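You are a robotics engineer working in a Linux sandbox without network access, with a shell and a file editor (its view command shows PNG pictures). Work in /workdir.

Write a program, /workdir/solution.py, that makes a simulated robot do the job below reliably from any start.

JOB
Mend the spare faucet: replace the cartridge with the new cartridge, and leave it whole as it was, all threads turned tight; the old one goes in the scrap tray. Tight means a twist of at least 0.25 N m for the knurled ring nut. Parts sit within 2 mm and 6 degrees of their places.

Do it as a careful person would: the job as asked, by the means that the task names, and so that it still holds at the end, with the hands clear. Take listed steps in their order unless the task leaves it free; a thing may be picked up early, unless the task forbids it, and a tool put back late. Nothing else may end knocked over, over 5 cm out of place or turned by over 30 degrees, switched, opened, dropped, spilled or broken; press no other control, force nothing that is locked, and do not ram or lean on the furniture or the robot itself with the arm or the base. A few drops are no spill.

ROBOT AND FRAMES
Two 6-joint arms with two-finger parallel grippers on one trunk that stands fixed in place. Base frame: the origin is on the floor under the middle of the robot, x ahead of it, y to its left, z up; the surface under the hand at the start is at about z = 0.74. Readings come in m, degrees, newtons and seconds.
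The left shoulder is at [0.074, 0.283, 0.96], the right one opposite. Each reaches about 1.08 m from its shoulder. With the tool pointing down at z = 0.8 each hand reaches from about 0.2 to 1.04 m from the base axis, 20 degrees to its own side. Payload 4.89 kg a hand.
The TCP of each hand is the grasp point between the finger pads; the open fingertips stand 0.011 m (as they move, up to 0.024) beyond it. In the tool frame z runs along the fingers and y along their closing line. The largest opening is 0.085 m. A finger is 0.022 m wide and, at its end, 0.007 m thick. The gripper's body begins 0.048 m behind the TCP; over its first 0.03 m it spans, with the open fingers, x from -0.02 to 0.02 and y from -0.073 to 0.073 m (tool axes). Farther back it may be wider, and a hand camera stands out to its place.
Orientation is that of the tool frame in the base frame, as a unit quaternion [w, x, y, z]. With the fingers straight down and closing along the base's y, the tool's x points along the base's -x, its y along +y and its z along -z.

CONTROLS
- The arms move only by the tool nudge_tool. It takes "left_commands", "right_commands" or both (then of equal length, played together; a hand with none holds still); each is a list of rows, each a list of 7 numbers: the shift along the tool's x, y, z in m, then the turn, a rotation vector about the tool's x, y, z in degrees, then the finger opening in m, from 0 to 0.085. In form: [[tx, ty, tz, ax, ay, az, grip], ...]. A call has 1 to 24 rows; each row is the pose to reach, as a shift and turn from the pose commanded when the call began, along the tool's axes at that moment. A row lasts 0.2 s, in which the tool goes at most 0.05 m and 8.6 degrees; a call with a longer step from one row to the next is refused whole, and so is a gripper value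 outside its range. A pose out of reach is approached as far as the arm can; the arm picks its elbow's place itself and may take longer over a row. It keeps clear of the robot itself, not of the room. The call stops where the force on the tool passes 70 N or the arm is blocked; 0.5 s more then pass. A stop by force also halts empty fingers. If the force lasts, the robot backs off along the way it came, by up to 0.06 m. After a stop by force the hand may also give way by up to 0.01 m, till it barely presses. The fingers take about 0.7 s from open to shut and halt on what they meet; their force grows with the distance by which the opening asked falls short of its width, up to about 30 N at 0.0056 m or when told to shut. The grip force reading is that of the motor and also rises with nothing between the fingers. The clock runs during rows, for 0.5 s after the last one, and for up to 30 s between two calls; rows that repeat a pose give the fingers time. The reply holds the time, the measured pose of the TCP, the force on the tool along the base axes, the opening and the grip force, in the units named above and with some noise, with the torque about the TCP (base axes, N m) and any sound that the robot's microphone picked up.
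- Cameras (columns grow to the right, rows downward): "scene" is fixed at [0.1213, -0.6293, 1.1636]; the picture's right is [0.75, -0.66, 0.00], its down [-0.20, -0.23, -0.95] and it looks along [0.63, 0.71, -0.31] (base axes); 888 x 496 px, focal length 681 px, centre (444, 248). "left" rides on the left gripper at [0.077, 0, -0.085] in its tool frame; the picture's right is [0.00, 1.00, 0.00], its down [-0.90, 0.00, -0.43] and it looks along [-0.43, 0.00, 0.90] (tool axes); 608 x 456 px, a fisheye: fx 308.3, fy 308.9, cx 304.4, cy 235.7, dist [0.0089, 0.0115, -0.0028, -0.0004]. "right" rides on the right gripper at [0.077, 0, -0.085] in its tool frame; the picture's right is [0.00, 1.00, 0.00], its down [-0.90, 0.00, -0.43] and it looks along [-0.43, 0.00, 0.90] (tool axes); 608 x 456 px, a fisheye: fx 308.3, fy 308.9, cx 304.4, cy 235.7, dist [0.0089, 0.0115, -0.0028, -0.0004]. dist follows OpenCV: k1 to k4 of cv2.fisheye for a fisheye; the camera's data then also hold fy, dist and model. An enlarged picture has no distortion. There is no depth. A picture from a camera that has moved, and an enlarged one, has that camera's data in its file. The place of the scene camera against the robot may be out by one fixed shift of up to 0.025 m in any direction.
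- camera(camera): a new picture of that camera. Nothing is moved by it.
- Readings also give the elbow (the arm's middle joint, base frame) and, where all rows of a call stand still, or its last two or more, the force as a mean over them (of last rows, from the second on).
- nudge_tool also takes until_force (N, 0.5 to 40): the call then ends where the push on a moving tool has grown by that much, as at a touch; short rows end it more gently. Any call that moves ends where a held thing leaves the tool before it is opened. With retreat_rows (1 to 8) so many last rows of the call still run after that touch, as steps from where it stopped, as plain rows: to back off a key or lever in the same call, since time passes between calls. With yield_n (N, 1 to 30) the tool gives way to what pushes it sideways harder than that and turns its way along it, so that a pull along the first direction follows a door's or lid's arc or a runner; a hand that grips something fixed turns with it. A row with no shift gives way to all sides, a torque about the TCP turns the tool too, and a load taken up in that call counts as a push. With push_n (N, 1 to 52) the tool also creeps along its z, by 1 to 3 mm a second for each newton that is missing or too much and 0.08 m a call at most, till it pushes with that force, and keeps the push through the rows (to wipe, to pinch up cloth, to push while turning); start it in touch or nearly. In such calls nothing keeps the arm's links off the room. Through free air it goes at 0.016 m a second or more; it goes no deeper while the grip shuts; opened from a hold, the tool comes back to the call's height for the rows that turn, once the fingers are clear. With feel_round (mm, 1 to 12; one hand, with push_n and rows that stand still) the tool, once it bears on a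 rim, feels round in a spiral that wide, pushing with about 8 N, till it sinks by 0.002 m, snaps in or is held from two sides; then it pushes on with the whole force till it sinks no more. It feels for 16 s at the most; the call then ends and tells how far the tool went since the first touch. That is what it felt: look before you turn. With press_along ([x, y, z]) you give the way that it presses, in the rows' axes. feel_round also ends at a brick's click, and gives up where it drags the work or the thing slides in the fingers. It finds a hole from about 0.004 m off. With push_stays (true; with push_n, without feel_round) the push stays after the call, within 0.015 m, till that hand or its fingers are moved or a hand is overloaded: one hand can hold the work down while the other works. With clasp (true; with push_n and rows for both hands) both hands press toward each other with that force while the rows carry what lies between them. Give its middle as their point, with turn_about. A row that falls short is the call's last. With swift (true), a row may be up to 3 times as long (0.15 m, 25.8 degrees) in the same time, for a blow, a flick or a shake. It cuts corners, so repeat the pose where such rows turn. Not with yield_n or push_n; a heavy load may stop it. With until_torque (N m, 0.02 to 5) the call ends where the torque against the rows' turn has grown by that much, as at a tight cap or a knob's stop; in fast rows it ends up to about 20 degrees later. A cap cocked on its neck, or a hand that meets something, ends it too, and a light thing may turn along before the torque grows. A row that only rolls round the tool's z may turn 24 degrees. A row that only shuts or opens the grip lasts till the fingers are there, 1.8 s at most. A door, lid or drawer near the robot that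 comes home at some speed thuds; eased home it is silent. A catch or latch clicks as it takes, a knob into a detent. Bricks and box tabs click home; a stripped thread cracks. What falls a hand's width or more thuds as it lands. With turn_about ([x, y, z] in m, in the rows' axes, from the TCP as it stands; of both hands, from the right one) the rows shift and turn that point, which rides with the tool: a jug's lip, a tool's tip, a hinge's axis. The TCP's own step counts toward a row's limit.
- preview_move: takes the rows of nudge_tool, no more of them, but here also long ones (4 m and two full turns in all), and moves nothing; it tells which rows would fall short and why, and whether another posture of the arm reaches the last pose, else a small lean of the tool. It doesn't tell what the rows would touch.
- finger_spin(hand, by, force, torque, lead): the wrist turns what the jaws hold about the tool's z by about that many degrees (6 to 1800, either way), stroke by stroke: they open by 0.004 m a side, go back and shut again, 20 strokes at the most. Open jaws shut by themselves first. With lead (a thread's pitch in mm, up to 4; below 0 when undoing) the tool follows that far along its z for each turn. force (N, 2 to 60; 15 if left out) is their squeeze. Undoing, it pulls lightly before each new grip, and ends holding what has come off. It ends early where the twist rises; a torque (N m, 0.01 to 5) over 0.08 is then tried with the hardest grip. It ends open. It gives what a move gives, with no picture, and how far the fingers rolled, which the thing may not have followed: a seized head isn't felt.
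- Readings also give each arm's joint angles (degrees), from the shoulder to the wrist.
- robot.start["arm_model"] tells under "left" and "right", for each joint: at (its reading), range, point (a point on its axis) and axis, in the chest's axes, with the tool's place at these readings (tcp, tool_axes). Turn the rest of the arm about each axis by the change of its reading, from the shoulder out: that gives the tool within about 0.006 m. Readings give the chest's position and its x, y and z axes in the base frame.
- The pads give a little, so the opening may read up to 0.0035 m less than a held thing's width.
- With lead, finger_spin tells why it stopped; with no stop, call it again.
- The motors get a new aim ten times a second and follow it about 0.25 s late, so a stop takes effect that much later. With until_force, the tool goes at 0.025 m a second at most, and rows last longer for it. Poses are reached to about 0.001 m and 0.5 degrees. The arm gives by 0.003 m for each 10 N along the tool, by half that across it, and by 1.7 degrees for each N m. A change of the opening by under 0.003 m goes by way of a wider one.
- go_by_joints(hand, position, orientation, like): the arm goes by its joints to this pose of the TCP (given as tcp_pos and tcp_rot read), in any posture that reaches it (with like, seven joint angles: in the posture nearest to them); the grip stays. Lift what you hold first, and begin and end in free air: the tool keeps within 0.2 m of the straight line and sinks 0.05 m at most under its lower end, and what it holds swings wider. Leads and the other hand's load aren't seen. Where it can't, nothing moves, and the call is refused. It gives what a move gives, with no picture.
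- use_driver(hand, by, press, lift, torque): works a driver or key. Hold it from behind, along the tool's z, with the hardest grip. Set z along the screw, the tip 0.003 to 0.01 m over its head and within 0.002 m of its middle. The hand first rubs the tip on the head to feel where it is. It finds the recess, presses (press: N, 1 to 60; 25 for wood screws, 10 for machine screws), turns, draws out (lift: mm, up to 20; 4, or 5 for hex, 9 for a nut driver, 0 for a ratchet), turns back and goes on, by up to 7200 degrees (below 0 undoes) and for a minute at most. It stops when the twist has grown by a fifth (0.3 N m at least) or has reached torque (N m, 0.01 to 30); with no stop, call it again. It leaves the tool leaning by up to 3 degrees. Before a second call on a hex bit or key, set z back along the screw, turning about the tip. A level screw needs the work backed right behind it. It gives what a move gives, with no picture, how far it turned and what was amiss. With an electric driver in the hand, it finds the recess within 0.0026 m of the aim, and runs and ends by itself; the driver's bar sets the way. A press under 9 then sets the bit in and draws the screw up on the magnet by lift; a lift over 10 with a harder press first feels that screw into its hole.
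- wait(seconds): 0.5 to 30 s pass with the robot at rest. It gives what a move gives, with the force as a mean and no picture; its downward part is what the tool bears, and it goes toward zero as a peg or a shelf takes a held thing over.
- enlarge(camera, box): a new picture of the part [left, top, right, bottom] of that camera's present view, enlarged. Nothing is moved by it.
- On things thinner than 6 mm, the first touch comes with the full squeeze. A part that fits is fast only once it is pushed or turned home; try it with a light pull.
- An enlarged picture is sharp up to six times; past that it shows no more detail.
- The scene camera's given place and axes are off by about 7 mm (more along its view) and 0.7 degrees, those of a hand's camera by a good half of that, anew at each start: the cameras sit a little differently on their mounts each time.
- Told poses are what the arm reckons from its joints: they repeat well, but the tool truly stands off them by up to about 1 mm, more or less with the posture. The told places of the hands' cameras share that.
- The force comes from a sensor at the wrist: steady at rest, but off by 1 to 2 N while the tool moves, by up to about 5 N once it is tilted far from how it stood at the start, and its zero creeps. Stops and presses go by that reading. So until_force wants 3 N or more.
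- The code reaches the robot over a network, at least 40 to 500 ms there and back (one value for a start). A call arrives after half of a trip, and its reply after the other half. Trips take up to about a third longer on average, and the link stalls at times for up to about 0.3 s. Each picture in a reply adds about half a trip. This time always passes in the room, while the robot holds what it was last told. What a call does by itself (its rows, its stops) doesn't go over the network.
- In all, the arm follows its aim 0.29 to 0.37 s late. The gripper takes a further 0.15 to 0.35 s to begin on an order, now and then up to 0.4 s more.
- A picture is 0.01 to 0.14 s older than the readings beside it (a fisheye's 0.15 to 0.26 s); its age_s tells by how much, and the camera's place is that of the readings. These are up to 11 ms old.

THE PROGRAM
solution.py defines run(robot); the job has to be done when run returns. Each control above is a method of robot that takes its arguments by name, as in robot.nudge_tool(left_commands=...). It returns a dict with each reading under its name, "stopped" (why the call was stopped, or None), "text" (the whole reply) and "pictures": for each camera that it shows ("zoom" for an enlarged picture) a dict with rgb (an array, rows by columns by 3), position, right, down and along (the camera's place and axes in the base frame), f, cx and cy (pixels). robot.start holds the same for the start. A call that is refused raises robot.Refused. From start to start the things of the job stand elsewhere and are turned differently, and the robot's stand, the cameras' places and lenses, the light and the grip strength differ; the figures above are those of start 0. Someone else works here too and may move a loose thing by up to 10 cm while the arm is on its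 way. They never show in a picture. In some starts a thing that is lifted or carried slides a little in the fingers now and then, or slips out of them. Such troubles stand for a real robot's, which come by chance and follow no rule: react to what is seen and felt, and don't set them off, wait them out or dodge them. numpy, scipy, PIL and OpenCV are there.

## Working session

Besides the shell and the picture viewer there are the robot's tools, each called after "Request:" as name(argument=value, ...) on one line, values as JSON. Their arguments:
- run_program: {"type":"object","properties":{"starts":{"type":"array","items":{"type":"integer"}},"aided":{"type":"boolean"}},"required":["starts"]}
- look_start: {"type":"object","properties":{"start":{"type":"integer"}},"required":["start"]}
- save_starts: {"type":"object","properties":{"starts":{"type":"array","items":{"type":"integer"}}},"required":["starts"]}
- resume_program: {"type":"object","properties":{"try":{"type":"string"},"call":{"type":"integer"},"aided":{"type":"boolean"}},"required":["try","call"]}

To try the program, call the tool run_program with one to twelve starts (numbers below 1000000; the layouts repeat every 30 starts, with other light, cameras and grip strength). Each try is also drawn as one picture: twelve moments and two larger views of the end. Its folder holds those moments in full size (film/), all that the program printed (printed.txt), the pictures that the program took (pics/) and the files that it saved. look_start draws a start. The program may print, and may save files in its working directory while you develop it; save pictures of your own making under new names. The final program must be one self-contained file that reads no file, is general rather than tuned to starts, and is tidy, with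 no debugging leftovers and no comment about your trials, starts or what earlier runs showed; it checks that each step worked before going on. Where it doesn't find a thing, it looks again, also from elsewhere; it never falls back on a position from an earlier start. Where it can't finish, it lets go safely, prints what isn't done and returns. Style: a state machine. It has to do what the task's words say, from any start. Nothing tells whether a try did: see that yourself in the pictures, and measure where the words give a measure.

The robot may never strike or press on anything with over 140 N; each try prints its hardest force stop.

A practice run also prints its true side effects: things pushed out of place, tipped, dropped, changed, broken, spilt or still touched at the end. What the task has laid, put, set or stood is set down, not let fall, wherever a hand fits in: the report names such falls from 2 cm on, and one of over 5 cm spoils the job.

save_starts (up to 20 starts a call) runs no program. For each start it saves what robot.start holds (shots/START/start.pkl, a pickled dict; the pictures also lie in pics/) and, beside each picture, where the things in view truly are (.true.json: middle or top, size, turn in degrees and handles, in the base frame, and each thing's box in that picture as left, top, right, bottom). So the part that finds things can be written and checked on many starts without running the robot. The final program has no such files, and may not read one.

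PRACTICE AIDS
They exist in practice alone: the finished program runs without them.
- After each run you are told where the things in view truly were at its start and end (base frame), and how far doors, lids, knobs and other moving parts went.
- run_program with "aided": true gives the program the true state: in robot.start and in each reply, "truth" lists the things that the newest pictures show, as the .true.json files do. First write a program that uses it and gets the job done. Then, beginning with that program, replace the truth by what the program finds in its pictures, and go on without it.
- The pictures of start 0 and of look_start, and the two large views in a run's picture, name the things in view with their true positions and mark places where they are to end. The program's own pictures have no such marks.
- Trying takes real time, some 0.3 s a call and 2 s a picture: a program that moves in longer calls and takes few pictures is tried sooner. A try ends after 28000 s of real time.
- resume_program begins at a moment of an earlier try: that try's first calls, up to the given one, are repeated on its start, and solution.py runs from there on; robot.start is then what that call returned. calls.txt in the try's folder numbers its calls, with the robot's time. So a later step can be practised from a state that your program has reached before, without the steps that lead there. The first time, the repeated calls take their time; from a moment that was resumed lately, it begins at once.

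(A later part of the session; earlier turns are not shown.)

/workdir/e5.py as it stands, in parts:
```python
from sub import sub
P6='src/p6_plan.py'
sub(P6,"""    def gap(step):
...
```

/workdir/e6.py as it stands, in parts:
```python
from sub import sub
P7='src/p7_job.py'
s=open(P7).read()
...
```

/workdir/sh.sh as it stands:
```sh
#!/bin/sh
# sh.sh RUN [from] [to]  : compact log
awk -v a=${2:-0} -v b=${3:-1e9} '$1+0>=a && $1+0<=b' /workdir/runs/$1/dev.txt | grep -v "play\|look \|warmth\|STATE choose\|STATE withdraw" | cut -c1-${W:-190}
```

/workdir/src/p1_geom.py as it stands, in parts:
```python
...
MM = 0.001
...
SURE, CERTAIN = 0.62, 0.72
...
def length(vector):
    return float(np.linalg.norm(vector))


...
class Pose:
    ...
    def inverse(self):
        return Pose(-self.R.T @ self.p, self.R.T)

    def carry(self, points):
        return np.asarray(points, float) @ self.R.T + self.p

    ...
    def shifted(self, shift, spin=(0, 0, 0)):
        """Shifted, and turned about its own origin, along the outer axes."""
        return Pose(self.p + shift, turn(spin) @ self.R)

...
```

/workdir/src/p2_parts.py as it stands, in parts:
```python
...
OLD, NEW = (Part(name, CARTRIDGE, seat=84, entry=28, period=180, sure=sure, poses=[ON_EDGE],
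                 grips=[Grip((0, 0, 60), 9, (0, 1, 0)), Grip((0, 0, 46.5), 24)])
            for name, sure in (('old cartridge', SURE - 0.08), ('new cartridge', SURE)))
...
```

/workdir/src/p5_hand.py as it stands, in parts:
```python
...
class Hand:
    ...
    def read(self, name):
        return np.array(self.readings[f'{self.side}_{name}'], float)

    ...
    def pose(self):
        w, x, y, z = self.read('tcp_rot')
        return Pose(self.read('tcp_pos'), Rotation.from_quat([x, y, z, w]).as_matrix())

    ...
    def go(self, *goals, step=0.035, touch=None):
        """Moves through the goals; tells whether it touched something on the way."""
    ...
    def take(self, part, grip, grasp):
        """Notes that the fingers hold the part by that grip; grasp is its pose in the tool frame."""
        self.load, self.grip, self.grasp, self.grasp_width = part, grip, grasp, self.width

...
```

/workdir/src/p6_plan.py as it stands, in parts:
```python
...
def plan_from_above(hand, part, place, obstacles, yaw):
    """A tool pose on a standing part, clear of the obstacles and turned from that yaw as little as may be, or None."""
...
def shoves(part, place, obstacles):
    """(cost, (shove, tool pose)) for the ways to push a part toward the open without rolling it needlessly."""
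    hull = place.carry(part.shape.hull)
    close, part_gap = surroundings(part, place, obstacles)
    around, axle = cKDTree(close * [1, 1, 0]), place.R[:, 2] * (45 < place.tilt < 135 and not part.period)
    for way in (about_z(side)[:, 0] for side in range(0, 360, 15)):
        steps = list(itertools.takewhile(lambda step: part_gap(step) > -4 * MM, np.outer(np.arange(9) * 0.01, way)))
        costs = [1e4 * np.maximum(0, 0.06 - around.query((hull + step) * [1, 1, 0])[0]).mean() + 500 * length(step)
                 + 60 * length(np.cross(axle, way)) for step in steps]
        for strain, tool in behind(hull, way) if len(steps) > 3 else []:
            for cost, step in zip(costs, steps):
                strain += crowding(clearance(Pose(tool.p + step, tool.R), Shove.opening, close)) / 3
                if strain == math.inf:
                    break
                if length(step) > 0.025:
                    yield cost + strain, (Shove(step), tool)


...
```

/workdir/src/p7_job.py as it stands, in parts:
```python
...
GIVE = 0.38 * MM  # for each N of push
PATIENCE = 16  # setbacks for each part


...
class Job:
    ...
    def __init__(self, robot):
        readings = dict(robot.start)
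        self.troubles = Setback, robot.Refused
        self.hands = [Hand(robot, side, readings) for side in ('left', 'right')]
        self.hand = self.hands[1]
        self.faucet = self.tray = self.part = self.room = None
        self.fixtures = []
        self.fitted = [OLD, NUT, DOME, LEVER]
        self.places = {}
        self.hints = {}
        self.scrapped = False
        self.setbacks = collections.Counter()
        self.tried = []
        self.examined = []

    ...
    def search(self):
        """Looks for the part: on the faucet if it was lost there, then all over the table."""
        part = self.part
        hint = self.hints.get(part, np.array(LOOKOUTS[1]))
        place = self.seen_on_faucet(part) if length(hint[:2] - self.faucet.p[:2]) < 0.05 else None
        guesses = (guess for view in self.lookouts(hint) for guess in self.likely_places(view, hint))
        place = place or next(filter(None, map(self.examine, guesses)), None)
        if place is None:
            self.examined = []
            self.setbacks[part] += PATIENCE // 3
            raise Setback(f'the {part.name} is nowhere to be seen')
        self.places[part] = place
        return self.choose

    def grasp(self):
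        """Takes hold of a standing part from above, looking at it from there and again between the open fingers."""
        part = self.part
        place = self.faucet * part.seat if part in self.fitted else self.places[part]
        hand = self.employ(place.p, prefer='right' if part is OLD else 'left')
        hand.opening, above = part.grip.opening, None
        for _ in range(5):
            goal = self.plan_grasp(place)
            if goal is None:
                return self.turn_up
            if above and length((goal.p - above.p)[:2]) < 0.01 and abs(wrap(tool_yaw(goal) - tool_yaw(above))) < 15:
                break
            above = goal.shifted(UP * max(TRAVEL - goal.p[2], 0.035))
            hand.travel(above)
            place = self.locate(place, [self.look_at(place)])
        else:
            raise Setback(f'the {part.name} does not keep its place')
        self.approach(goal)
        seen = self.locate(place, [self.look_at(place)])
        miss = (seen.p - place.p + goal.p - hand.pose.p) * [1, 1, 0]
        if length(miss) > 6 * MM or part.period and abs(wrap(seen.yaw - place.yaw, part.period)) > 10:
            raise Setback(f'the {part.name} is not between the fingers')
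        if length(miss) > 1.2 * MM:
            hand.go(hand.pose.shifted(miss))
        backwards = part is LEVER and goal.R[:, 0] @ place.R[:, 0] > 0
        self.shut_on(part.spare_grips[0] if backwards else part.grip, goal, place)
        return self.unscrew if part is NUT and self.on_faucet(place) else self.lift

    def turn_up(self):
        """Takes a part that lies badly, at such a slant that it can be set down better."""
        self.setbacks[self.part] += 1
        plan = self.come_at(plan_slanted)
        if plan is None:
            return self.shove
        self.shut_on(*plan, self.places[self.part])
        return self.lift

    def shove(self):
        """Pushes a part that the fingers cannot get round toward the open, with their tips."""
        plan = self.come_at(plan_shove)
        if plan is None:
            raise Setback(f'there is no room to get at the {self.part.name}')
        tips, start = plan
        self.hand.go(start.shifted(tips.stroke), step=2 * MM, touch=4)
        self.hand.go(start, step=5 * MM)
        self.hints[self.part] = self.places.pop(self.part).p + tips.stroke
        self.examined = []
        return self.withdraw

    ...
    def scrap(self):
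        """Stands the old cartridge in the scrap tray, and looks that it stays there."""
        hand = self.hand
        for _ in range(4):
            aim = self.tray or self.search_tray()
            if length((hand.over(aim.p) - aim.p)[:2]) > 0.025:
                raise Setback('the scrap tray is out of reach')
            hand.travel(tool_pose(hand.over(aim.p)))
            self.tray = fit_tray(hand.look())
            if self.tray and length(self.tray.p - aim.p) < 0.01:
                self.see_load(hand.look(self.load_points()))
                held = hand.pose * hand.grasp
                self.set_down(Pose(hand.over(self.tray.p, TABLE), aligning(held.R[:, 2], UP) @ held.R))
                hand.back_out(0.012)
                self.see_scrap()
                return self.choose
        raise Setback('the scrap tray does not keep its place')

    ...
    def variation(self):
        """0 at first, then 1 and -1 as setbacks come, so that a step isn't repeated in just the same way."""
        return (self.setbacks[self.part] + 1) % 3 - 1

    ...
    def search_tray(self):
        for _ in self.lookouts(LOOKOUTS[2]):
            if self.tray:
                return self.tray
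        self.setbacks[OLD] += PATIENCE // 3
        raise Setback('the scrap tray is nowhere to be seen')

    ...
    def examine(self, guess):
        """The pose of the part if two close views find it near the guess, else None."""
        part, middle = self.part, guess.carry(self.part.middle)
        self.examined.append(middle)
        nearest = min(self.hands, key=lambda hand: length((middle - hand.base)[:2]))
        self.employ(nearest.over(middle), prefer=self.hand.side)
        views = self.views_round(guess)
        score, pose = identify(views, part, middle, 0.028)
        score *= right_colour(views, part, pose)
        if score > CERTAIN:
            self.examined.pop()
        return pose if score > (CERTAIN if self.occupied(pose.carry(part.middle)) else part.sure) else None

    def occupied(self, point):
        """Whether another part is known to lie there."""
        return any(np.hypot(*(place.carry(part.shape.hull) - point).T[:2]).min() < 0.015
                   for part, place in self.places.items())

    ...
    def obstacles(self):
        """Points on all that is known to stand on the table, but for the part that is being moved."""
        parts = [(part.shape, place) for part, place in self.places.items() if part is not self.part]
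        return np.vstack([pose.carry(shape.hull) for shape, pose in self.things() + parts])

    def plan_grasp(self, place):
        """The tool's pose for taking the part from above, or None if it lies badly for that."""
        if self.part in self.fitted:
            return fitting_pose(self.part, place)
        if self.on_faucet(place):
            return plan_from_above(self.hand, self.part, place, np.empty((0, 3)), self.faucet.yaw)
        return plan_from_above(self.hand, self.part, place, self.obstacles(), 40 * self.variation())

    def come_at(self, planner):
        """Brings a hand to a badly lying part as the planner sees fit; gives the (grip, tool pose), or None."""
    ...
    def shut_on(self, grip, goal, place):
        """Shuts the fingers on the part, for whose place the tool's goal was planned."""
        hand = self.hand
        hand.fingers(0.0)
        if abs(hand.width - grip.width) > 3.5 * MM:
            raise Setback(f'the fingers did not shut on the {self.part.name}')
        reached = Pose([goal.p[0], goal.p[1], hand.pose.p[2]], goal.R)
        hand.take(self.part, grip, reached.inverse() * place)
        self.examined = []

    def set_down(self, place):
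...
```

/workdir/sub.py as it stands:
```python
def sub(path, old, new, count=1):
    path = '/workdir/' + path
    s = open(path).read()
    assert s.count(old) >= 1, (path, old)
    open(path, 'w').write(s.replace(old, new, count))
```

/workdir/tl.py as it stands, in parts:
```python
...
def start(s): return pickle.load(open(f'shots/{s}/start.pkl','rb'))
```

Request:
run_program(starts=[133,134,135,136,137,138], aided=true)

```text
start 133: the program ran to its end; ended at 2803 s after 3203 calls; force stops 0; side effects: none; picture: runs/034_start133/film.png
truly, at the start (base frame, m): spare faucet middle [0.736, 0.021, 0.796], turned -91.0 degrees; new cartridge middle [0.639, 0.225, 0.775], turned 163.0 degrees; faucet dome middle [0.779, 0.02, 0.857], turned -91.0 degrees; faucet lever middle [0.746, 0.021, 0.889], turned -91.0 degrees; scrap tray top [0.789, -0.326, 0.744], turned -91.0 degrees
truly, at the end (base frame, m): spare faucet middle [0.736, 0.021, 0.796], turned -91.0 degrees; new cartridge middle [0.779, 0.021, 0.859], turned 89.0 degrees; knurled ring nut middle [0.779, 0.021, 0.855], turned -129.0 degrees; faucet dome middle [0.779, 0.021, 0.857], turned -8.0 degrees; faucet lever middle [0.87, 0.079, 0.75], turned 44.0 degrees; cartridge middle [0.787, -0.325, 0.779], turned 91.0 degrees; scrap tray top [0.789, -0.326, 0.744], turned -91.0 degrees
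park: injected drop of the lever
park: injected drop of the dome
lift: the ring nut slipped out of the fingers
lift: the ring nut slipped out of the fingers
park: the ring nut slipped out of the fingers
scrap: the old cartridge slipped out of the fingers
fit: injected drop of the new cartridge
forced shove new cartridge
fit: injected drop of the new cartridge
forced shove new cartridge
lift: the ring nut slipped out of the fingers
forced shove dome
shove: there is no room to get at the dome
lift: the dome slipped out of the fingers
lift: the dome slipped out of the fingers
grasp: the left arm fell short of its goal
grasp: the left arm fell short of its goal
grasp: the left arm fell short of its goal
grasp: the left arm fell short of its goal
grasp: the left arm fell short of its goal
grasp: the left arm fell short of its goal
grasp: the left arm fell short of its goal
grasp: the left arm fell short of its goal
grasp: the left arm fell short of its goal
grasp: the left arm fell short of its goal
grasp: the left arm fell short of its goal
grasp: the left arm fell short of its goal
grasp: the left arm fell short of its goal
grasp: the left arm fell short of its goal
grasp: the left arm fell short of its goal
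grasp: the left arm fell short of its goal
Stopping: too many setbacks with the lever.
Not done: the lever is not fitted anew.
t 2802.5 cpu 974

start 134: the program ran to its end; ended at 2230 s after 1092 calls; force stops 0; side effects: none; picture: runs/034_start134/film.png
truly, at the start (base frame, m): spare faucet middle [0.679, 0.096, 0.796], turned -109.0 degrees; new cartridge middle [0.576, 0.336, 0.779], turned -43.0 degrees; faucet dome middle [0.72, 0.082, 0.857], turned -109.0 degrees; faucet lever middle [0.689, 0.093, 0.889], turned -109.0 degrees; scrap tray top [0.724, -0.327, 0.744], turned -72.0 degrees; scrap tray middle [0.724, -0.327, 0.75], turned -72.0 degrees
truly, at the end (base frame, m): spare faucet middle [0.679, 0.096, 0.796], turned -109.0 degrees; new cartridge middle [0.691, 0.115, 0.837], turned 161.0 degrees; knurled ring nut middle [0.687, 0.148, 0.791], turned -135.0 degrees; faucet dome middle [0.68, 0.146, 0.769], turned -20.0 degrees; faucet lever middle [0.302, 0.042, 0.751], turned 151.0 degrees; cartridge middle [0.724, -0.327, 0.779], turned -90.0 degrees; scrap tray top [0.724, -0.327, 0.744], turned -72.0 degrees; parts tray middle [0.736, 0.417, 0.746], turned -100.0 degrees; scrap tray middle [0.724, -0.327, 0.75], turned -72.0 degrees; dish soap bar middle [0.655, -0.7, 0.748], turned -87.0 degrees
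truly, parts that move: door lever turns from 0 (shut) to 40 (open) degrees: -0 at the start, -0 to -0 on the way, -0 at the end
park: the lever slipped out of the fingers
park: injected drop of the dome
park: injected drop of the ring nut
search: the ring nut is nowhere to be seen
search: the ring nut is nowhere to be seen
fit: injected drop of the new cartridge
forced shove new cartridge
lift: the new cartridge slipped out of the fingers
fit: injected drop of the new cartridge
search: the new cartridge is nowhere to be seen
search: the new cartridge is nowhere to be seen
search: the new cartridge is nowhere to be seen
Stopping: too many setbacks with the new cartridge.
Not done: the new cartridge is not fitted anew; the ring nut is not fitted anew; the dome is not fitted anew; the lever is not fitted anew.
t 2230.2 cpu 803

start 135: the program ran to its end; ended at 2053 s after 1492 calls; force stops 0; side effects: none; picture: runs/034_start135/film.png
truly, at the start (base frame, m): spare faucet middle [0.633, 0.171, 0.796], turned -103.0 degrees; new cartridge middle [0.612, 0.361, 0.779], turned -105.0 degrees; faucet dome middle [0.674, 0.162, 0.857], turned -103.0 degrees; faucet lever middle [0.642, 0.169, 0.889], turned -103.0 degrees; scrap tray top [0.679, -0.033, 0.744], turned 5.0 degrees; parts tray middle [0.753, 0.454, 0.746], turned -88.0 degrees; scrap tray middle [0.679, -0.033, 0.75], turned 5.0 degrees
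truly, at the end (base frame, m): spare faucet middle [0.633, 0.171, 0.796], turned -103.0 degrees; new cartridge middle [0.675, 0.162, 0.859], turned -103.0 degrees; faucet dome middle [0.674, 0.162, 0.857], turned -75.0 degrees; faucet lever middle [0.642, 0.169, 0.889], turned -103.0 degrees; cartridge middle [0.678, -0.034, 0.779], turned -90.0 degrees; scrap tray top [0.679, -0.033, 0.744], turned 5.0 degrees; parts tray middle [0.753, 0.454, 0.746], turned -88.0 degrees; dish soap bar middle [0.655, -0.65, 0.748], turned -87.0 degrees
park: injected drop of the lever
park: injected drop of the dome
park: injected drop of the ring nut
fit: injected drop of the new cartridge
forced shove new cartridge
fit: injected drop of the new cartridge
forced shove new cartridge
forced shove ring nut
forced shove dome
forced shove lever
turn_up: the fingers did not shut on the lever
lift: the lever slipped out of the fingers
park: the lever slipped out of the fingers
The faucet is mended.
t 2052.9 cpu 480

start 136: the program ran to its end; ended at 1658 s after 814 calls; force stops 0; side effects: none; picture: runs/034_start136/film.png
truly, at the start (base frame, m): spare faucet middle [0.588, -0.052, 0.796], turned -110.0 degrees; new cartridge middle [0.645, 0.314, 0.779], turned 102.0 degrees; faucet dome middle [0.628, -0.067, 0.857], turned -110.0 degrees; faucet lever middle [0.597, -0.055, 0.889], turned -110.0 degrees; scrap tray top [0.687, -0.353, 0.744], turned -84.0 degrees; scrap tray middle [0.687, -0.353, 0.75], turned -84.0 degrees; parts tray middle [0.703, 0.302, 0.746], turned -96.0 degrees
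truly, at the end (base frame, m): spare faucet middle [0.588, -0.052, 0.796], turned -110.0 degrees; new cartridge middle [0.628, -0.066, 0.859], turned -110.0 degrees; faucet dome middle [0.629, -0.067, 0.857], turned -6.0 degrees; faucet lever middle [0.597, -0.055, 0.889], turned -110.0 degrees; cartridge middle [0.685, -0.355, 0.779], turned -90.0 degrees; scrap tray top [0.687, -0.353, 0.744], turned -84.0 degrees; scrap tray middle [0.687, -0.353, 0.75], turned -84.0 degrees; parts tray middle [0.703, 0.302, 0.746], turned -96.0 degrees
park: injected drop of the lever
park: injected drop of the dome
park: injected drop of the ring nut
fit: injected drop of the new cartridge
fit: injected drop of the new cartridge
forced shove new cartridge
lift: the new cartridge slipped out of the fingers
grasp: the new cartridge is not between the fingers
forced shove ring nut
lift: the ring nut slipped out of the fingers
forced shove dome
forced shove lever
The faucet is mended.
t 1657.9 cpu 399

start 137: the program ran to its end; ended at 1389 s after 562 calls; force stops 0; side effects: none; picture: runs/034_start137/film.png
truly, at the start (base frame, m): spare faucet middle [0.603, -0.025, 0.796], turned -31.0 degrees; new cartridge middle [0.673, 0.354, 0.779], turned 85.0 degrees; faucet dome middle [0.625, 0.011, 0.857], turned -31.0 degrees; faucet lever middle [0.608, -0.017, 0.889], turned -31.0 degrees; cartridge middle [0.625, 0.011, 0.859], turned -31.0 degrees; scrap tray top [0.693, -0.314, 0.744], turned -75.0 degrees; parts tray middle [0.683, 0.33, 0.746], turned -98.0 degrees; scrap tray middle [0.693, -0.314, 0.75], turned -75.0 degrees
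truly, at the end (base frame, m): spare faucet middle [0.603, -0.025, 0.796], turned -31.0 degrees; new cartridge middle [0.625, 0.011, 0.859], turned 150.0 degrees; knurled ring nut middle [0.671, -0.014, 0.761], turned -134.0 degrees; faucet dome middle [0.627, -0.074, 0.769], turned -118.0 degrees; faucet lever middle [0.728, 0.043, 0.757], turned -65.0 degrees; cartridge middle [0.691, -0.313, 0.779], turned -90.0 degrees; scrap tray top [0.693, -0.314, 0.744], turned -75.0 degrees; parts tray middle [0.683, 0.33, 0.746], turned -98.0 degrees; scrap tray middle [0.693, -0.314, 0.75], turned -75.0 degrees
park: injected drop of the lever
park: injected drop of the dome
park: injected drop of the ring nut
fit: injected drop of the new cartridge
forced shove new cartridge
fit: injected drop of the new cartridge
forced shove new cartridge
shove: there is no room to get at the new cartridge
forced shove ring nut
shove: there is no room to get at the ring nut
shove: there is no room to get at the ring nut
shove: there is no room to get at the ring nut
shove: there is no room to get at the ring nut
shove: there is no room to get at the ring nut
shove: there is no room to get at the ring nut
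shove: there is no room to get at the ring nut
shove: there is no room to get at the ring nut
Stopping: too many setbacks with the ring nut.
Not done: the ring nut is not fitted anew; the dome is not fitted anew; the lever is not fitted anew.
t 1388.9 cpu 665

start 138: the program ran to its end; ended at 1446 s after 712 calls; force stops 0; side effects: none; picture: runs/034_start138/film.png
truly, at the start (base frame, m): spare faucet middle [0.74, -0.025, 0.796], turned -90.0 degrees; new cartridge middle [0.732, 0.133, 0.775], turned 123.0 degrees; faucet dome middle [0.783, -0.025, 0.857], turned -90.0 degrees; faucet lever middle [0.75, -0.025, 0.889], turned -90.0 degrees; scrap tray top [0.751, -0.347, 0.744], turned -90.0 degrees; parts tray middle [0.792, 0.403, 0.746], turned -80.0 degrees
truly, at the end (base frame, m): spare faucet middle [0.74, -0.025, 0.796], turned -90.0 degrees; new cartridge middle [0.696, -0.011, 0.769], turned 119.0 degrees; knurled ring nut middle [0.661, -0.028, 0.749], turned -128.0 degrees; faucet dome middle [0.736, -0.072, 0.778], turned 1.0 degrees; faucet lever middle [0.817, -0.083, 0.763], turned -96.0 degrees; cartridge middle [0.749, -0.347, 0.779], turned -90.0 degrees; scrap tray top [0.751, -0.347, 0.744], turned -90.0 degrees; scrap tray middle [0.751, -0.347, 0.75], turned -90.0 degrees; parts tray middle [0.792, 0.403, 0.746], turned -80.0 degrees
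park: injected drop of the lever
park: injected drop of the dome
park: injected drop of the ring nut
fit: injected drop of the new cartridge
search: the new cartridge is nowhere to be seen
search: the new cartridge is nowhere to be seen
search: the new cartridge is nowhere to be seen
Stopping: too many setbacks with the new cartridge.
Not done: the new cartridge is not fitted anew; the ring nut is not fitted anew; the dome is not fitted anew; the lever is not fitted anew.
t 1445.8 cpu 571
```

```bash
cd /workdir; python3 - <<'E'
import glob,re
for f in sorted(glob.glob('runs/034_*/dev.txt')):
    L=open(f).read().splitlines(); print('==',f)
    for i,l in enumerate(L):
        if 'STATE shove' in l:
            j=next(k for k in range(i+1,len(L)) if 'STATE' in L[k])
            blk=L[i:j]
            s=[x for x in blk if 'SHOVE' in x]; p=[x for x in blk if ' part ' in x]; 
            st=[x[:150] for x in blk if 'STOP' in x or 'heard' in x]
            nxt=next((x for x in L[j:] if 'T[[' in x and 'tray' not in x and 'faucet 0' not in x),'')
            print(l, '|', s[-1][8:] if s else '', '\n     before', re.search(r'T\[.*\]',p[-1])[0] if p else '', 'after', (re.search(r'T\[.*\]',nxt) or [''])[0], st)
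E
W=200 ./sh.sh 034_start133 | grep -B12 -m1 -A14 "fell short" | cut -c1-200; grep -m1 -B6 "fell short" runs/034_start133/dev.txt | cut -c1-200
```

```text
== runs/034_start133/dev.txt
 657.2 STATE shove new cartridge |  SHOVE left [-30.   0.   0.] p [0.777 0.079 0.781] yaw 90 lean [-40.   0.   0.] j7 95 2.9s 
     before T[[0.734, 0.066, 0.787] y266.0 t0 z0.752] after T[[0.713, 0.065, 0.787] y267.0 t0 z0.752] []
 806.0 STATE shove new cartridge |  SHOVE left [57.9555 15.5291  0.    ] p [0.676 0.058 0.781] yaw 90 lean [-40.   0.   0.] j7 99 1.7s 
     before T[[0.736, 0.055, 0.788] y-74.0 t47 z0.744] after T[[0.799, 0.172, 0.758] y-7.0 t90 z0.731] []
1415.3 STATE shove dome |  SHOVE left [ 77.2741 -20.7055   0.    ] p [ 0.677 -0.012  0.782] yaw 90 lean [20. -0.  0.] j7 122 3.1s 
     before T[[0.728, -0.02, 0.769] y89.0 t0 z0.752] after T[[0.795, -0.036, 0.769] y88.0 t0 z0.752] []
1507.0 STATE shove dome |  SHOVE None 23.5s 
     before T[[0.795, -0.036, 0.769] y88.0 t0 z0.752] after T[[0.795, -0.036, 0.769] y88.0 t0 z0.752] []
== runs/034_start134/dev.txt
1316.0 STATE shove new cartridge |  SHOVE left [ 69.282 -40.      0.   ] p [0.632 0.062 0.789] yaw -90 lean [60. -0.  0.] j7 -35 2.4s 
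     before T[[0.689, 0.046, 0.787] y-2.0 t0 z0.752] after T[[0.734, 0.031, 0.787] y19.0 t0 z0.752] []
== runs/034_start135/dev.txt
 391.5 STATE shove new cartridge |  SHOVE left [-50.   0.   0.] p [0.569 0.135 0.782] yaw 60 lean [ 17. -10.   0.] j7 84 10.9s 
     before T[[0.504, 0.141, 0.76] y94.0 t90 z0.74] after T[[0.474, 0.148, 0.76] y83.0 t90 z0.74] []
 599.7 STATE shove new cartridge |  SHOVE left [-40.   0.   0.] p [0.572 0.107 0.78 ] yaw 0 lean [0. 0. 0.] j7 19 10.7s 
     before T[[0.519, 0.11, 0.758] y172.0 t90 z0.731] after T[[0.485, 0.107, 0.757] y180.0 t90 z0.731] []
 811.0 STATE shove ring nut |  SHOVE left [-51.9615  30.       0.    ] p [0.678 0.217 0.788] yaw 90 lean [-60.   0.   0.] j7 65 3.0s 
     before T[[0.642, 0.221, 0.761] y-38.0 t0 z0.752] after T[[0.634, 0.227, 0.761] y-37.0 t0 z0.752] [" 845.9     play 24 {'until_force': 4} STOP l p[664.5 225.2 789. ] yaw 90.4 lean 60 w 2.0 F[-1.6  0.9  0.1] Tz 0.24"]
1079.4 STATE shove dome |  SHOVE left [ 69.282 -40.      0.   ] p [0.593 0.132 0.793] yaw 60 lean [ 35. -20.   0.] j7 91 2.8s 
     before T[[0.635, 0.124, 0.769] y81.0 t0 z0.752] after T[[0.639, 0.12, 0.769] y80.0 t0 z0.752] ["1113.7     play 24 {'until_force': 4} STOP l p[597.9 129.2 793. ] yaw 59.6 lean 40 w 2.0 F[-0.8  3.2 -0.3] Tz -0.26"]
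1261.0 STATE shove lever |  SHOVE left [ 35.     -60.6218   0.    ] p [0.725 0.228 0.782] yaw 30 lean [-20.  35.   0.] j7 23 4.6s 
     before T[[0.753, 0.193, 0.759] y12.0 t170 z0.737] after T[[0.772, 0.166, 0.751] y37.0 t180 z0.74] ["1304.9     play 11 {'until_force': 4} STOP l p[752.2 180.5 782.2] yaw 30.1 lean 40 w 2.0 F[-0.4  0.5  0.7] Tz 0.04"]
== runs/034_start136/dev.txt
 524.5 STATE shove new cartridge |  SHOVE left [-77.2741 -20.7055   0.    ] p [0.593 0.047 0.782] yaw 90 lean [-40.   0.   0.] j7 101 4.2s 
     before T[[0.549, 0.026, 0.758] y219.0 t90 z0.731] after T[[0.494, 0.003, 0.757] y255.0 t90 z0.731] []
 932.6 STATE shove ring nut |  SHOVE left [ 69.282 -40.      0.   ] p [ 0.543 -0.085  0.781] yaw 60 lean [ 17. -10.   0.] j7 103 2.4s 
     before T[[0.58, -0.1, 0.761] y-41.0 t0 z0.752] after T[[0.585, -0.102, 0.761] y-42.0 t0 z0.752] [" 962.2     play 24 {'until_force': 4} STOP l p[547.2 -87.1 781.4] yaw 60.0 lean 20 w 1.5 F[-0.5  1.1 -2.3] Tz -0.03"]
1261.4 STATE shove dome |  SHOVE left [30.  0.  0.] p [ 0.559 -0.     0.781] yaw 90 lean [-40.   0.   0.] j7 108 2.2s 
     before T[[0.607, -0.014, 0.769] y75.0 t0 z0.752] after T[[0.629, -0.011, 0.769] y74.0 t0 z0.752] []
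1489.4 STATE shove lever |  SHOVE left [ 56.5685 -56.5685   0.    ] p [0.665 0.003 0.783] yaw 30 lean [-20.  35.   0.] j7 38 5.8s 
     before T[[0.711, -0.051, 0.755] y156.0 t18 z0.727] after T[[0.741, -0.086, 0.751] y165.0 t0 z0.74] ["1540.5     play 16 {'until_force': 4} STOP l p[715.4 -45.7 783.1] yaw 30.0 lean 40 w 2.1 F[-0.6  2.8  2.8] Tz 0.28"]
== runs/034_start137/dev.txt
 409.4 STATE shove new cartridge |  SHOVE left [40.    69.282  0.   ] p [0.553 0.008 0.782] yaw -30 lean [-20. -35.   0.] j7 -2 3.0s 
     before T[[0.587, 0.048, 0.77] y261.0 t90 z0.748] after T[[0.634, 0.104, 0.757] y226.0 t90 z0.736] []
 634.4 STATE shove new cartridge |  SHOVE None 0.0s 
     before  after T[[0.677, 0.003, 0.787] y90.0 t57 z0.75] []
 850.6 STATE shove ring nut |  SHOVE right [-28.9778  -7.7646   0.    ] p [ 0.713 -0.015  0.792] yaw 90 lean [40. -0.  0.] j7 77 4.6s 
     before T[[0.675, -0.013, 0.761] y-43.0 t180 z0.752] after T[[0.671, -0.014, 0.761] y-44.0 t180 z0.752] [" 895.4     play 15 {'until_force': 4} STOP r p[699.5 -19.4 792. ] yaw 90.0 lean 40 w 1.6 F[3.  0.5 2.2] Tz 0.09"]
 925.7 STATE shove ring nut |  SHOVE None 1.3s 
     before  after T[[0.671, -0.014, 0.761] y-44.0 t180 z0.752] []
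 970.6 STATE shove ring nut |  SHOVE None 1.6s 
     before  after T[[0.671, -0.014, 0.761] y-44.0 t180 z0.752] []
1016.0 STATE shove ring nut |  SHOVE None 1.5s 
     before  after T[[0.671, -0.014, 0.761] y-44.0 t180 z0.752] []
1061.6 STATE shove ring nut |  SHOVE right [-28.9778  -7.7646   0.    ] p [ 0.709 -0.015  0.792] yaw -90 lean [40. -0.  0.] j7 -103 4.3s 
     before T[[0.671, -0.014, 0.761] y-44.0 t180 z0.752] after T[[0.671, -0.014, 0.761] y-44.0 t180 z0.752] ["1128.2     play 15 {'until_force': 4} STOP r p[698.8 -18.4 792.8] yaw -90.0 lean 40 w 2.8 F[2.5 0.3 2.3] Tz 0.06"]
1160.7 STATE shove ring nut |  SHOVE None 1.4s 
     before  after T[[0.671, -0.014, 0.761] y-44.0 t180 z0.752] []
1206.6 STATE shove ring nut |  SHOVE None 1.5s 
     before  after T[[0.671, -0.014, 0.761] y-44.0 t180 z0.752] []
1262.3 STATE shove ring nut |  SHOVE None 1.4s 
     before  after T[[0.671, -0.014, 0.761] y-44.0 t180 z0.752] []
1307.9 STATE shove ring nut |  SHOVE None 1.4s 
     before  after T[[0.671, -0.014, 0.761] y-44.0 t180 z0.752] []
1353.6 STATE shove ring nut |  SHOVE None 1.3s 
     before  after  []
== runs/034_start138/dev.txt
2059.9   part dome 0.84 (548.8 134.7 739.2 y-0.1 t0.0) mid[548.8 134.7 755.6] T[[0.548, 0.135, 0.757] y42.0 t0 z0.74] 0.3s
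2063.5 STATE lift dome
2063.5   WAY [0. 0. 4.] 0.0s
2070.1 STATE fit dome
2074.1   faucet 0.87 (779.6 20.8 740.1 y-0.9 t0.0) T[[0.736, 0.021, 0.796] y-1.0 t0 z0.74] 0.8s
2074.1   load (0.0 0.0 28.1 y140.1 t180.0) world (780.0 22.3 912.3 y39.3 t0.2) match 0.41 T[[0.78, 0.023, 0.929] y82.0 t0 z0.912] 0.6s
2083.6     ['heard: snap']
2093.2 STATE check dome
2093.2   rehearse True left [0.78 0.02 0.92] [ 0. -0.  0.]
2098.2   faucet 0.89 (779.6 21.0 740.0 y-0.9 t0.0) T[[0.736, 0.021, 0.796] y-1.0 t0 z0.74] 0.8s
2098.2   on faucet dome (-0.0 -0.0 0.1 y0.0 t0.1) T[[0.779, 0.021, 0.857] y82.0 t0 z0.84]
2098.2 STATE grasp lever
2105.3 TROUBLE Setback('the left arm fell short of its goal') T[[0.87, 0.079, 0.75] y134.0 t16 z0.725]
2105.3 STATE search lever
2109.9   tray (786.0 -314.5 740.0 y90.0 t0.0) [0.789, -0.326, 0.75]
2112.1   glance lever 0.63 (848.4 103.0 739.6 y131.1 t2.6) T[[0.87, 0.079, 0.75] y134.0 t16 z0.725] 5.8s
2119.0   glance lever 0.71 (848.1 103.5 740.4 y131.0 t7.5) T[[0.87, 0.079, 0.75] y134.0 t16 z0.725] 5.9s
2130.9   part lever 0.84 (846.0 104.0 746.0 y131.5 t15.3) mid[869.9  79.9 750.1] T[[0.87, 0.079, 0.75] y134.0 t16 z0.725] 1.4s
2130.9   part lever 0.52 (848.3 103.7 761.4 y132.3 t177.9) mid[870.4  80.  750.4] T[[0.87, 0.079, 0.75] y134.0 t16 z0.725] 1.2s
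2130.9   part lever 0.39 (879.4 61.2 763.7 y-59.5 t92.3) mid[872.6  94.4 758.8] T[[0.87, 0.079, 0.75] y134.0 t16 z0.725] 1.2s
2130.9   IDENT lever 0.84 (846.0 104.0 746.3 y131.5 t15.3) mid[869.9  79.9 750.4] T[[0.87, 0.079, 0.75] y134.0 t16 z0.725] 17.9s
2130.9 STATE grasp lever
2155.1 TROUBLE Setback('the left arm fell short of its goal') T[[0.87, 0.079, 0.75] y134.0 t16 z0.725]
2155.1 STATE search lever
2159.5   tray (786.0 -314.5 740.0 y90.0 t0.0) [0.789, -0.326, 0.75]
2161.7   glance lever 0.63 (846.6 106.3 744.9 y130.8 t7.0) T[[0.87, 0.079, 0.75] y134.0 t16 z0.725] 6.1s
2169.0   glance lever 0.61 (847.4 104.1 745.7 y130.1 t3.4) T[[0.87, 0.079, 0.75] y134.0 t16 z0.725] 5.9s
2098.2   faucet 0.89 (779.6 21.0 740.0 y-0.9 t0.0) T[[0.736, 0.021, 0.796] y-1.0 t0 z0.74] 0.8s
2098.2   on faucet dome (-0.0 -0.0 0.1 y0.0 t0.1) T[[0.779, 0.021, 0.857] y82.0 t0 z0.84]
2098.2 STATE choose dome
2098.2 STATE grasp lever
2104.4     play 22   l p[834.6  87.1 939. ] yaw 95.7 lean 13 w 62.1 F[ 0.5 -0.6 -0.2] Tz -0.03
2105.3     play 3   l p[834.9  89.  938.7] yaw 99.4 lean 13 w 62.1 F[ 0.2 -0.1  0.2] Tz -0.02
2105.3 TROUBLE Setback('the left arm fell short of its goal') T[[0.87, 0.079, 0.75] y134.0 t16 z0.725]
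```

```bash
cd /workdir && W=200 ./sh.sh 034_start138 330 900 | grep "IDENT\|glance\|TROUBLE" | awk '{ if ($0 ~ /IDENT|TROUBLE/ || ($0 ~ /\((6[5-9]|7[0-3])[0-9]\.[0-9] -?[0-4]?[0-9]\./)) print }' | head -50; grep -n "look \|IDENT" runs/034_start138/dev.txt | awk '$2>380 && $2<520' | head -40
```

```text
 375.2   glance new cartridge 0.35 (650.8 -8.1 746.5 y0.3 t2.4) T[[0.732, 0.133, 0.775] y213.0 t0 z0.74] 1.1s
 388.7   IDENT new cartridge 0.87 (731.3 133.3 740.0 y33.3 t0.0) mid[731.3 133.3 774.5] T[[0.732, 0.133, 0.775] y213.0 t0 z0.74] 11.9s
 433.9 TROUBLE Dropped('injected drop of the new cartridge') T[[0.696, -0.01, 0.769] y209.0 t90 z0.747]
 443.5   glance new cartridge 0.35 (700.0 14.3 757.5 y-23.4 t89.3) T[[0.696, -0.011, 0.769] y209.0 t91 z0.747] 1.5s
 455.7   glance new cartridge 0.37 (657.1 -18.1 746.4 y0.3 t3.2) T[[0.696, -0.011, 0.769] y209.0 t91 z0.747] 1.4s
 464.5   IDENT new cartridge 0.50 (658.6 -38.6 799.4 y147.3 t143.9) mid[650.9 -19.8 771.5] T[[0.696, -0.011, 0.769] y209.0 t91 z0.747] 14.8s
 485.7   glance new cartridge 0.73 (723.9 5.3 767.1 y-127.0 t89.6) T[[0.696, -0.011, 0.769] y209.0 t91 z0.747] 1.0s
 494.1   IDENT new cartridge 0.61 (725.3 5.5 768.2 y-61.9 t90.0) mid[694.9 -10.8 768.2] T[[0.696, -0.011, 0.769] y209.0 t91 z0.747] 14.1s
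 519.0   glance new cartridge 0.31 (715.1 42.7 764.1 y102.9 t91.6) T[[0.696, -0.011, 0.769] y209.0 t91 z0.747] 1.3s
 539.8   IDENT new cartridge 0.51 (794.1 -34.6 754.3 y-21.9 t47.2) mid[768.7 -34.7 777.8] T[[0.696, -0.011, 0.769] y209.0 t91 z0.747] 16.4s
 568.7   glance new cartridge 0.74 (722.5 7.0 770.1 y133.1 t89.7) T[[0.696, -0.011, 0.769] y209.0 t91 z0.747] 1.2s
 577.2   IDENT new cartridge 0.60 (725.3 5.2 768.7 y-62.1 t90.0) mid[694.8 -10.9 768.7] T[[0.696, -0.011, 0.769] y209.0 t91 z0.747] 17.2s
 604.8   glance new cartridge 0.36 (654.7 -46.6 769.6 y-80.2 t90.3) T[[0.696, -0.011, 0.769] y209.0 t91 z0.747] 1.4s
 646.4   IDENT new cartridge 0.51 (656.1 -37.7 805.4 y152.8 t155.8) mid[656.1 -23.6 774. ] T[[0.696, -0.011, 0.769] y209.0 t91 z0.747] 13.4s
 758.6 TROUBLE Setback('the new cartridge is nowhere to be seen') T[[0.696, -0.011, 0.769] y209.0 t91 z0.747]
 768.2   glance new cartridge 0.45 (702.5 16.1 758.6 y-48.0 t86.0) T[[0.696, -0.011, 0.769] y209.0 t91 z0.747] 1.1s
 776.0   glance new cartridge 0.38 (652.7 -17.4 746.1 y-0.3 t1.5) T[[0.696, -0.011, 0.769] y209.0 t91 z0.747] 1.1s
 787.2   IDENT new cartridge 0.61 (725.4 5.5 769.0 y-62.0 t90.0) mid[695.  -10.7 769. ] T[[0.696, -0.011, 0.769] y209.0 t91 z0.747] 12.8s
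 806.8   IDENT new cartridge 0.52 (665.1 -46.7 794.5 y-43.5 t137.3) mid[655.8 -25.2 769.2] T[[0.696, -0.011, 0.769] y209.0 t91 z0.747] 14.1s
 827.2   glance new cartridge 0.73 (723.9 5.3 767.4 y-136.7 t89.5) T[[0.696, -0.011, 0.769] y209.0 t91 z0.747] 1.0s
 835.3   IDENT new cartridge 0.63 (725.4 5.4 768.5 y-61.8 t90.0) mid[695.  -10.9 768.5] T[[0.696, -0.011, 0.769] y209.0 t91 z0.747] 15.2s
 861.5   glance new cartridge 0.31 (715.4 40.4 769.8 y104.5 t91.9) T[[0.696, -0.011, 0.769] y209.0 t91 z0.747] 1.2s
 869.5   glance new cartridge 0.46 (665.2 -43.2 740.0 y-0.1 t1.3) T[[0.696, -0.011, 0.769] y209.0 t91 z0.747] 1.3s
 880.7   IDENT new cartridge 0.53 (667.0 -41.5 804.1 y178.2 t152.4) mid[655.7 -30.1 773.5] T[[0.696, -0.011, 0.769] y209.0 t91 z0.747] 13.0s
220: 380.7   look 41 left zoom
224: 385.5   look 42 left zoom
226: 388.7   look 43 left zoom
228: 388.7   IDENT new cartridge 0.87 (731.3 133.3 740.0 y33.3 t0.0) mid[731.3 133.3 774.5] T[[0.732, 0.133, 0.775] y213.0 t0 z0.74] 11.9s
233: 405.0   look 44 left zoom
237: 417.0   look 45 left zoom
255: 441.2   look 46 left wide
257: 443.5   look 47 left zoom
259: 446.6   look 48 left zoom
261: 449.7   look 49 left zoom
263: 452.7   look 50 left zoom
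266: 455.7   look 51 left zoom
269: 461.2   look 52 left zoom
271: 464.5   look 53 left zoom
275: 464.5   IDENT new cartridge 0.50 (658.6 -38.6 799.4 y147.3 t143.9) mid[650.9 -19.8 771.5] T[[0.696, -0.011, 0.769] y209.0 t91 z0.747] 14.8s
278: 483.4   look 54 left wide
280: 485.7   look 55 left zoom
284: 490.9   look 56 left zoom
286: 494.1   look 57 left zoom
290: 494.1   IDENT new cartridge 0.61 (725.3 5.5 768.2 y-61.9 t90.0) mid[694.9 -10.8 768.2] T[[0.696, -0.011, 0.769] y209.0 t91 z0.747] 14.1s
294: 516.6   look 58 right wide
296: 519.0   look 59 right zoom
```

```bash
cd /workdir && python3 - <<'E'
from sub import sub
J='src/p7_job.py'
sub(J,"        self.setbacks = collections.Counter()\n","        self.setbacks = collections.Counter()\n        self.attempts = 0\n")
sub(J,'''        hand.opening, above = part.grip.opening, None
''','''        hand.opening, above = part.grip.opening, None
        self.attempts += 1
''')
sub(J,'''        plan = self.come_at(plan_slanted)
        if plan is None:
''','''        plan = self.come_at(plan_slanted) if self.attempts < 6 else None
        if plan is None:
''')
sub(J,'''        plan = self.come_at(plan_shove)
''','''        self.attempts = 0
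        plan = self.come_at(plan_shove)
''')
sub(J,'''        self.hand.go(start.shifted(tips.stroke), step=2 * MM, touch=4)
''','''        for _ in range(4):
            if not self.hand.go(start.shifted(tips.stroke), step=2 * MM, touch=5):
                break
''')
sub(J,'''        """The tool's pose for taking the part from above, or None if it lies badly for that."""
''','''        """The tool's pose for taking the part from above, or None if it lies badly for that or that keeps failing."""
''')
sub(J,'''        return plan_from_above(self.hand, self.part, place, self.obstacles(), 40 * self.variation())
''','''        if self.attempts > 3:
            return None
        return plan_from_above(self.hand, self.part, place, self.obstacles(), 40 * self.variation())
''')
sub(J,'''        hand.take(self.part, grip, reached.inverse() * place)
        self.examined = []
''','''        hand.take(self.part, grip, reached.inverse() * place)
        self.examined, self.attempts = [], 0
''')
sub(J,'''        return pose if score > (CERTAIN if self.occupied(pose.carry(part.middle)) else part.sure) else None
''','''        least = CERTAIN if self.occupied(pose.carry(part.middle)) else part.sure
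        return pose if score > least - 0.06 * (self.setbacks[part] // LOST) else None
''')
sub(J,"PATIENCE = 16  # setbacks for each part\n","PATIENCE = 18  # setbacks for each part\nLOST = 6  # setbacks that a vain search counts as\n")
sub(J,"self.setbacks[part] += PATIENCE // 3","self.setbacks[part] += LOST - 1")
sub(J,"self.setbacks[OLD] += PATIENCE // 3","self.setbacks[OLD] += LOST - 1")
sub('src/p6_plan.py','''        costs = [1e4 * np.maximum(0, 0.06 - around.query((hull + step) * [1, 1, 0])[0]).mean() + 500 * length(step)
                 + 60 * length(np.cross(axle, way)) for step in steps]''','''        costs = [1e4 * np.maximum(0, 0.06 - around.query((hull + step) * [1, 1, 0])[0]).mean()
                 + 500 * (length(step) + step[0]) + 60 * length(np.cross(axle, way)) for step in steps]''')
E
grep -n "PATIENCE\|attempts" src/p7_job.py
```

```text
13:PATIENCE = 18  # setbacks for each part
40:        self.attempts = 0
65:        if self.setbacks[self.part] > PATIENCE + 4:
86:        elif not self.scrapped and self.setbacks[OLD] < (PATIENCE if self.fitted == ASSEMBLY else PATIENCE / 2):
92:        if self.setbacks[self.part] > PATIENCE:
124:        self.attempts += 1
150:        plan = self.come_at(plan_slanted) if self.attempts < 6 else None
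158:        self.attempts = 0
619:        if self.attempts > 3:
663:        self.examined, self.attempts = [], 0
```

```bash
cd /workdir && ls && wc -l src/* && cat build.sh && cat cfg.py && cat x_rand.py
```

```text
b0.py
b1.py
b2.py
b3.py
b4.py
b5.py
b6.py
b7.py
b8.py
b9.py
base.py
build.sh
c0.py
c1.py
c2.py
c3.py
c4.py
cal.pkl
cfg.py
clean_v2.py
cov1.pkl
cov2.pkl
cov3.pkl
cov4.pkl
dev.py
dv.py
e.py
e1.py
e2.py
e3.py
e4.py
e5.py
e6.py
e7.py
fallback_v1.py
glance.pkl
ident.pkl
ident2.pkl
lg.py
mont.py
o1.txt
o2.txt
ov.py
pics
runs
sh.sh
shots
solution.py
src
src_v1
src_v2
start0
sub.py
t1.py
t2.py
t3.py
t4.py
t5.py
t6.py
t7.py
t8.py
t9.py
tl.py
u1.py
u2.py
u3.py
u4.py
u5.py
u6.py
u7.py
v1.py
v2.py
v3.py
w1.py
w2.py
w3.py
w4.py
w5.py
w6.py
w7.py
w8.py
w9.py
x_drop.py
x_prev.py
x_rand.py
x_shove.py
x_slip.py
x_turn.py
  181 src/p1_geom.py
  112 src/p2_parts.py
  146 src/p3_view.py
  259 src/p4_find.py
  282 src/p5_hand.py
  225 src/p6_plan.py
  758 src/p7_job.py
 1963 total
#!/bin/sh
# usage: build.sh [extra dev files]
cd /workdir; cat src/p*.py "$@" > solution.py; python3 -c "exec(open('solution.py').read().split('# ======== DEV')[0])" && wc -l solution.py
SALT = 1; DROPS = {'lever': 1, 'dome': 1, 'ring nut': 1, 'new cartridge': 2}


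def prepare(job, robot):
    seed = int(abs(robot.start['left_tcp_pos'][0] * 1e4 + robot.start['pictures']['scene']['rgb'][::50, ::50].sum())) + SALT
    rng = np.random.default_rng(seed)
    plain, left = Hand.play, [MOST]

    def play(self, rows, **options):
        rows = list(rows)
        chance = RATE * WEIGHT.get(_S.get('state'), 1) * WEIGHT.get(self.load and self.load.name, 1)
        hits = np.flatnonzero(rng.random(len(rows)) < chance) if self.load and self.opening == 0 and left[0] and len(rows) > 1 else []
        if not len(hits):
            return plain(self, rows, **options)
        left[0] -= 1
        start, k = self.pose, min(hits[0], len(rows) - 2)
        if plain(self, rows[:k + 1], **options):
            return True
        _l('INJECT', self.load.name, _S.get('state'), _hs(self)); print('inject', self.load.name, _S.get('state'), self.pose.p.round(3))
        self.opening = min(0.085, self.width + 0.012)
        self.robot.nudge_tool(**self.commands([((0, 0, 0), (0, 0, 0))]))
        self.opening = 0.0
        plain(self, [((0, 0, 0), (0, 0, 0))])
        base = (start * Pose(rows[k][0], turn(rows[k][1]))).inverse() * start
        rest = [base * Pose(s, turn(a)) for s, a in rows[k + 1:]]
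        return plain(self, [(s.p, turn_vector(s.R)) for s in rest], **options)
    Hand.play = play
```

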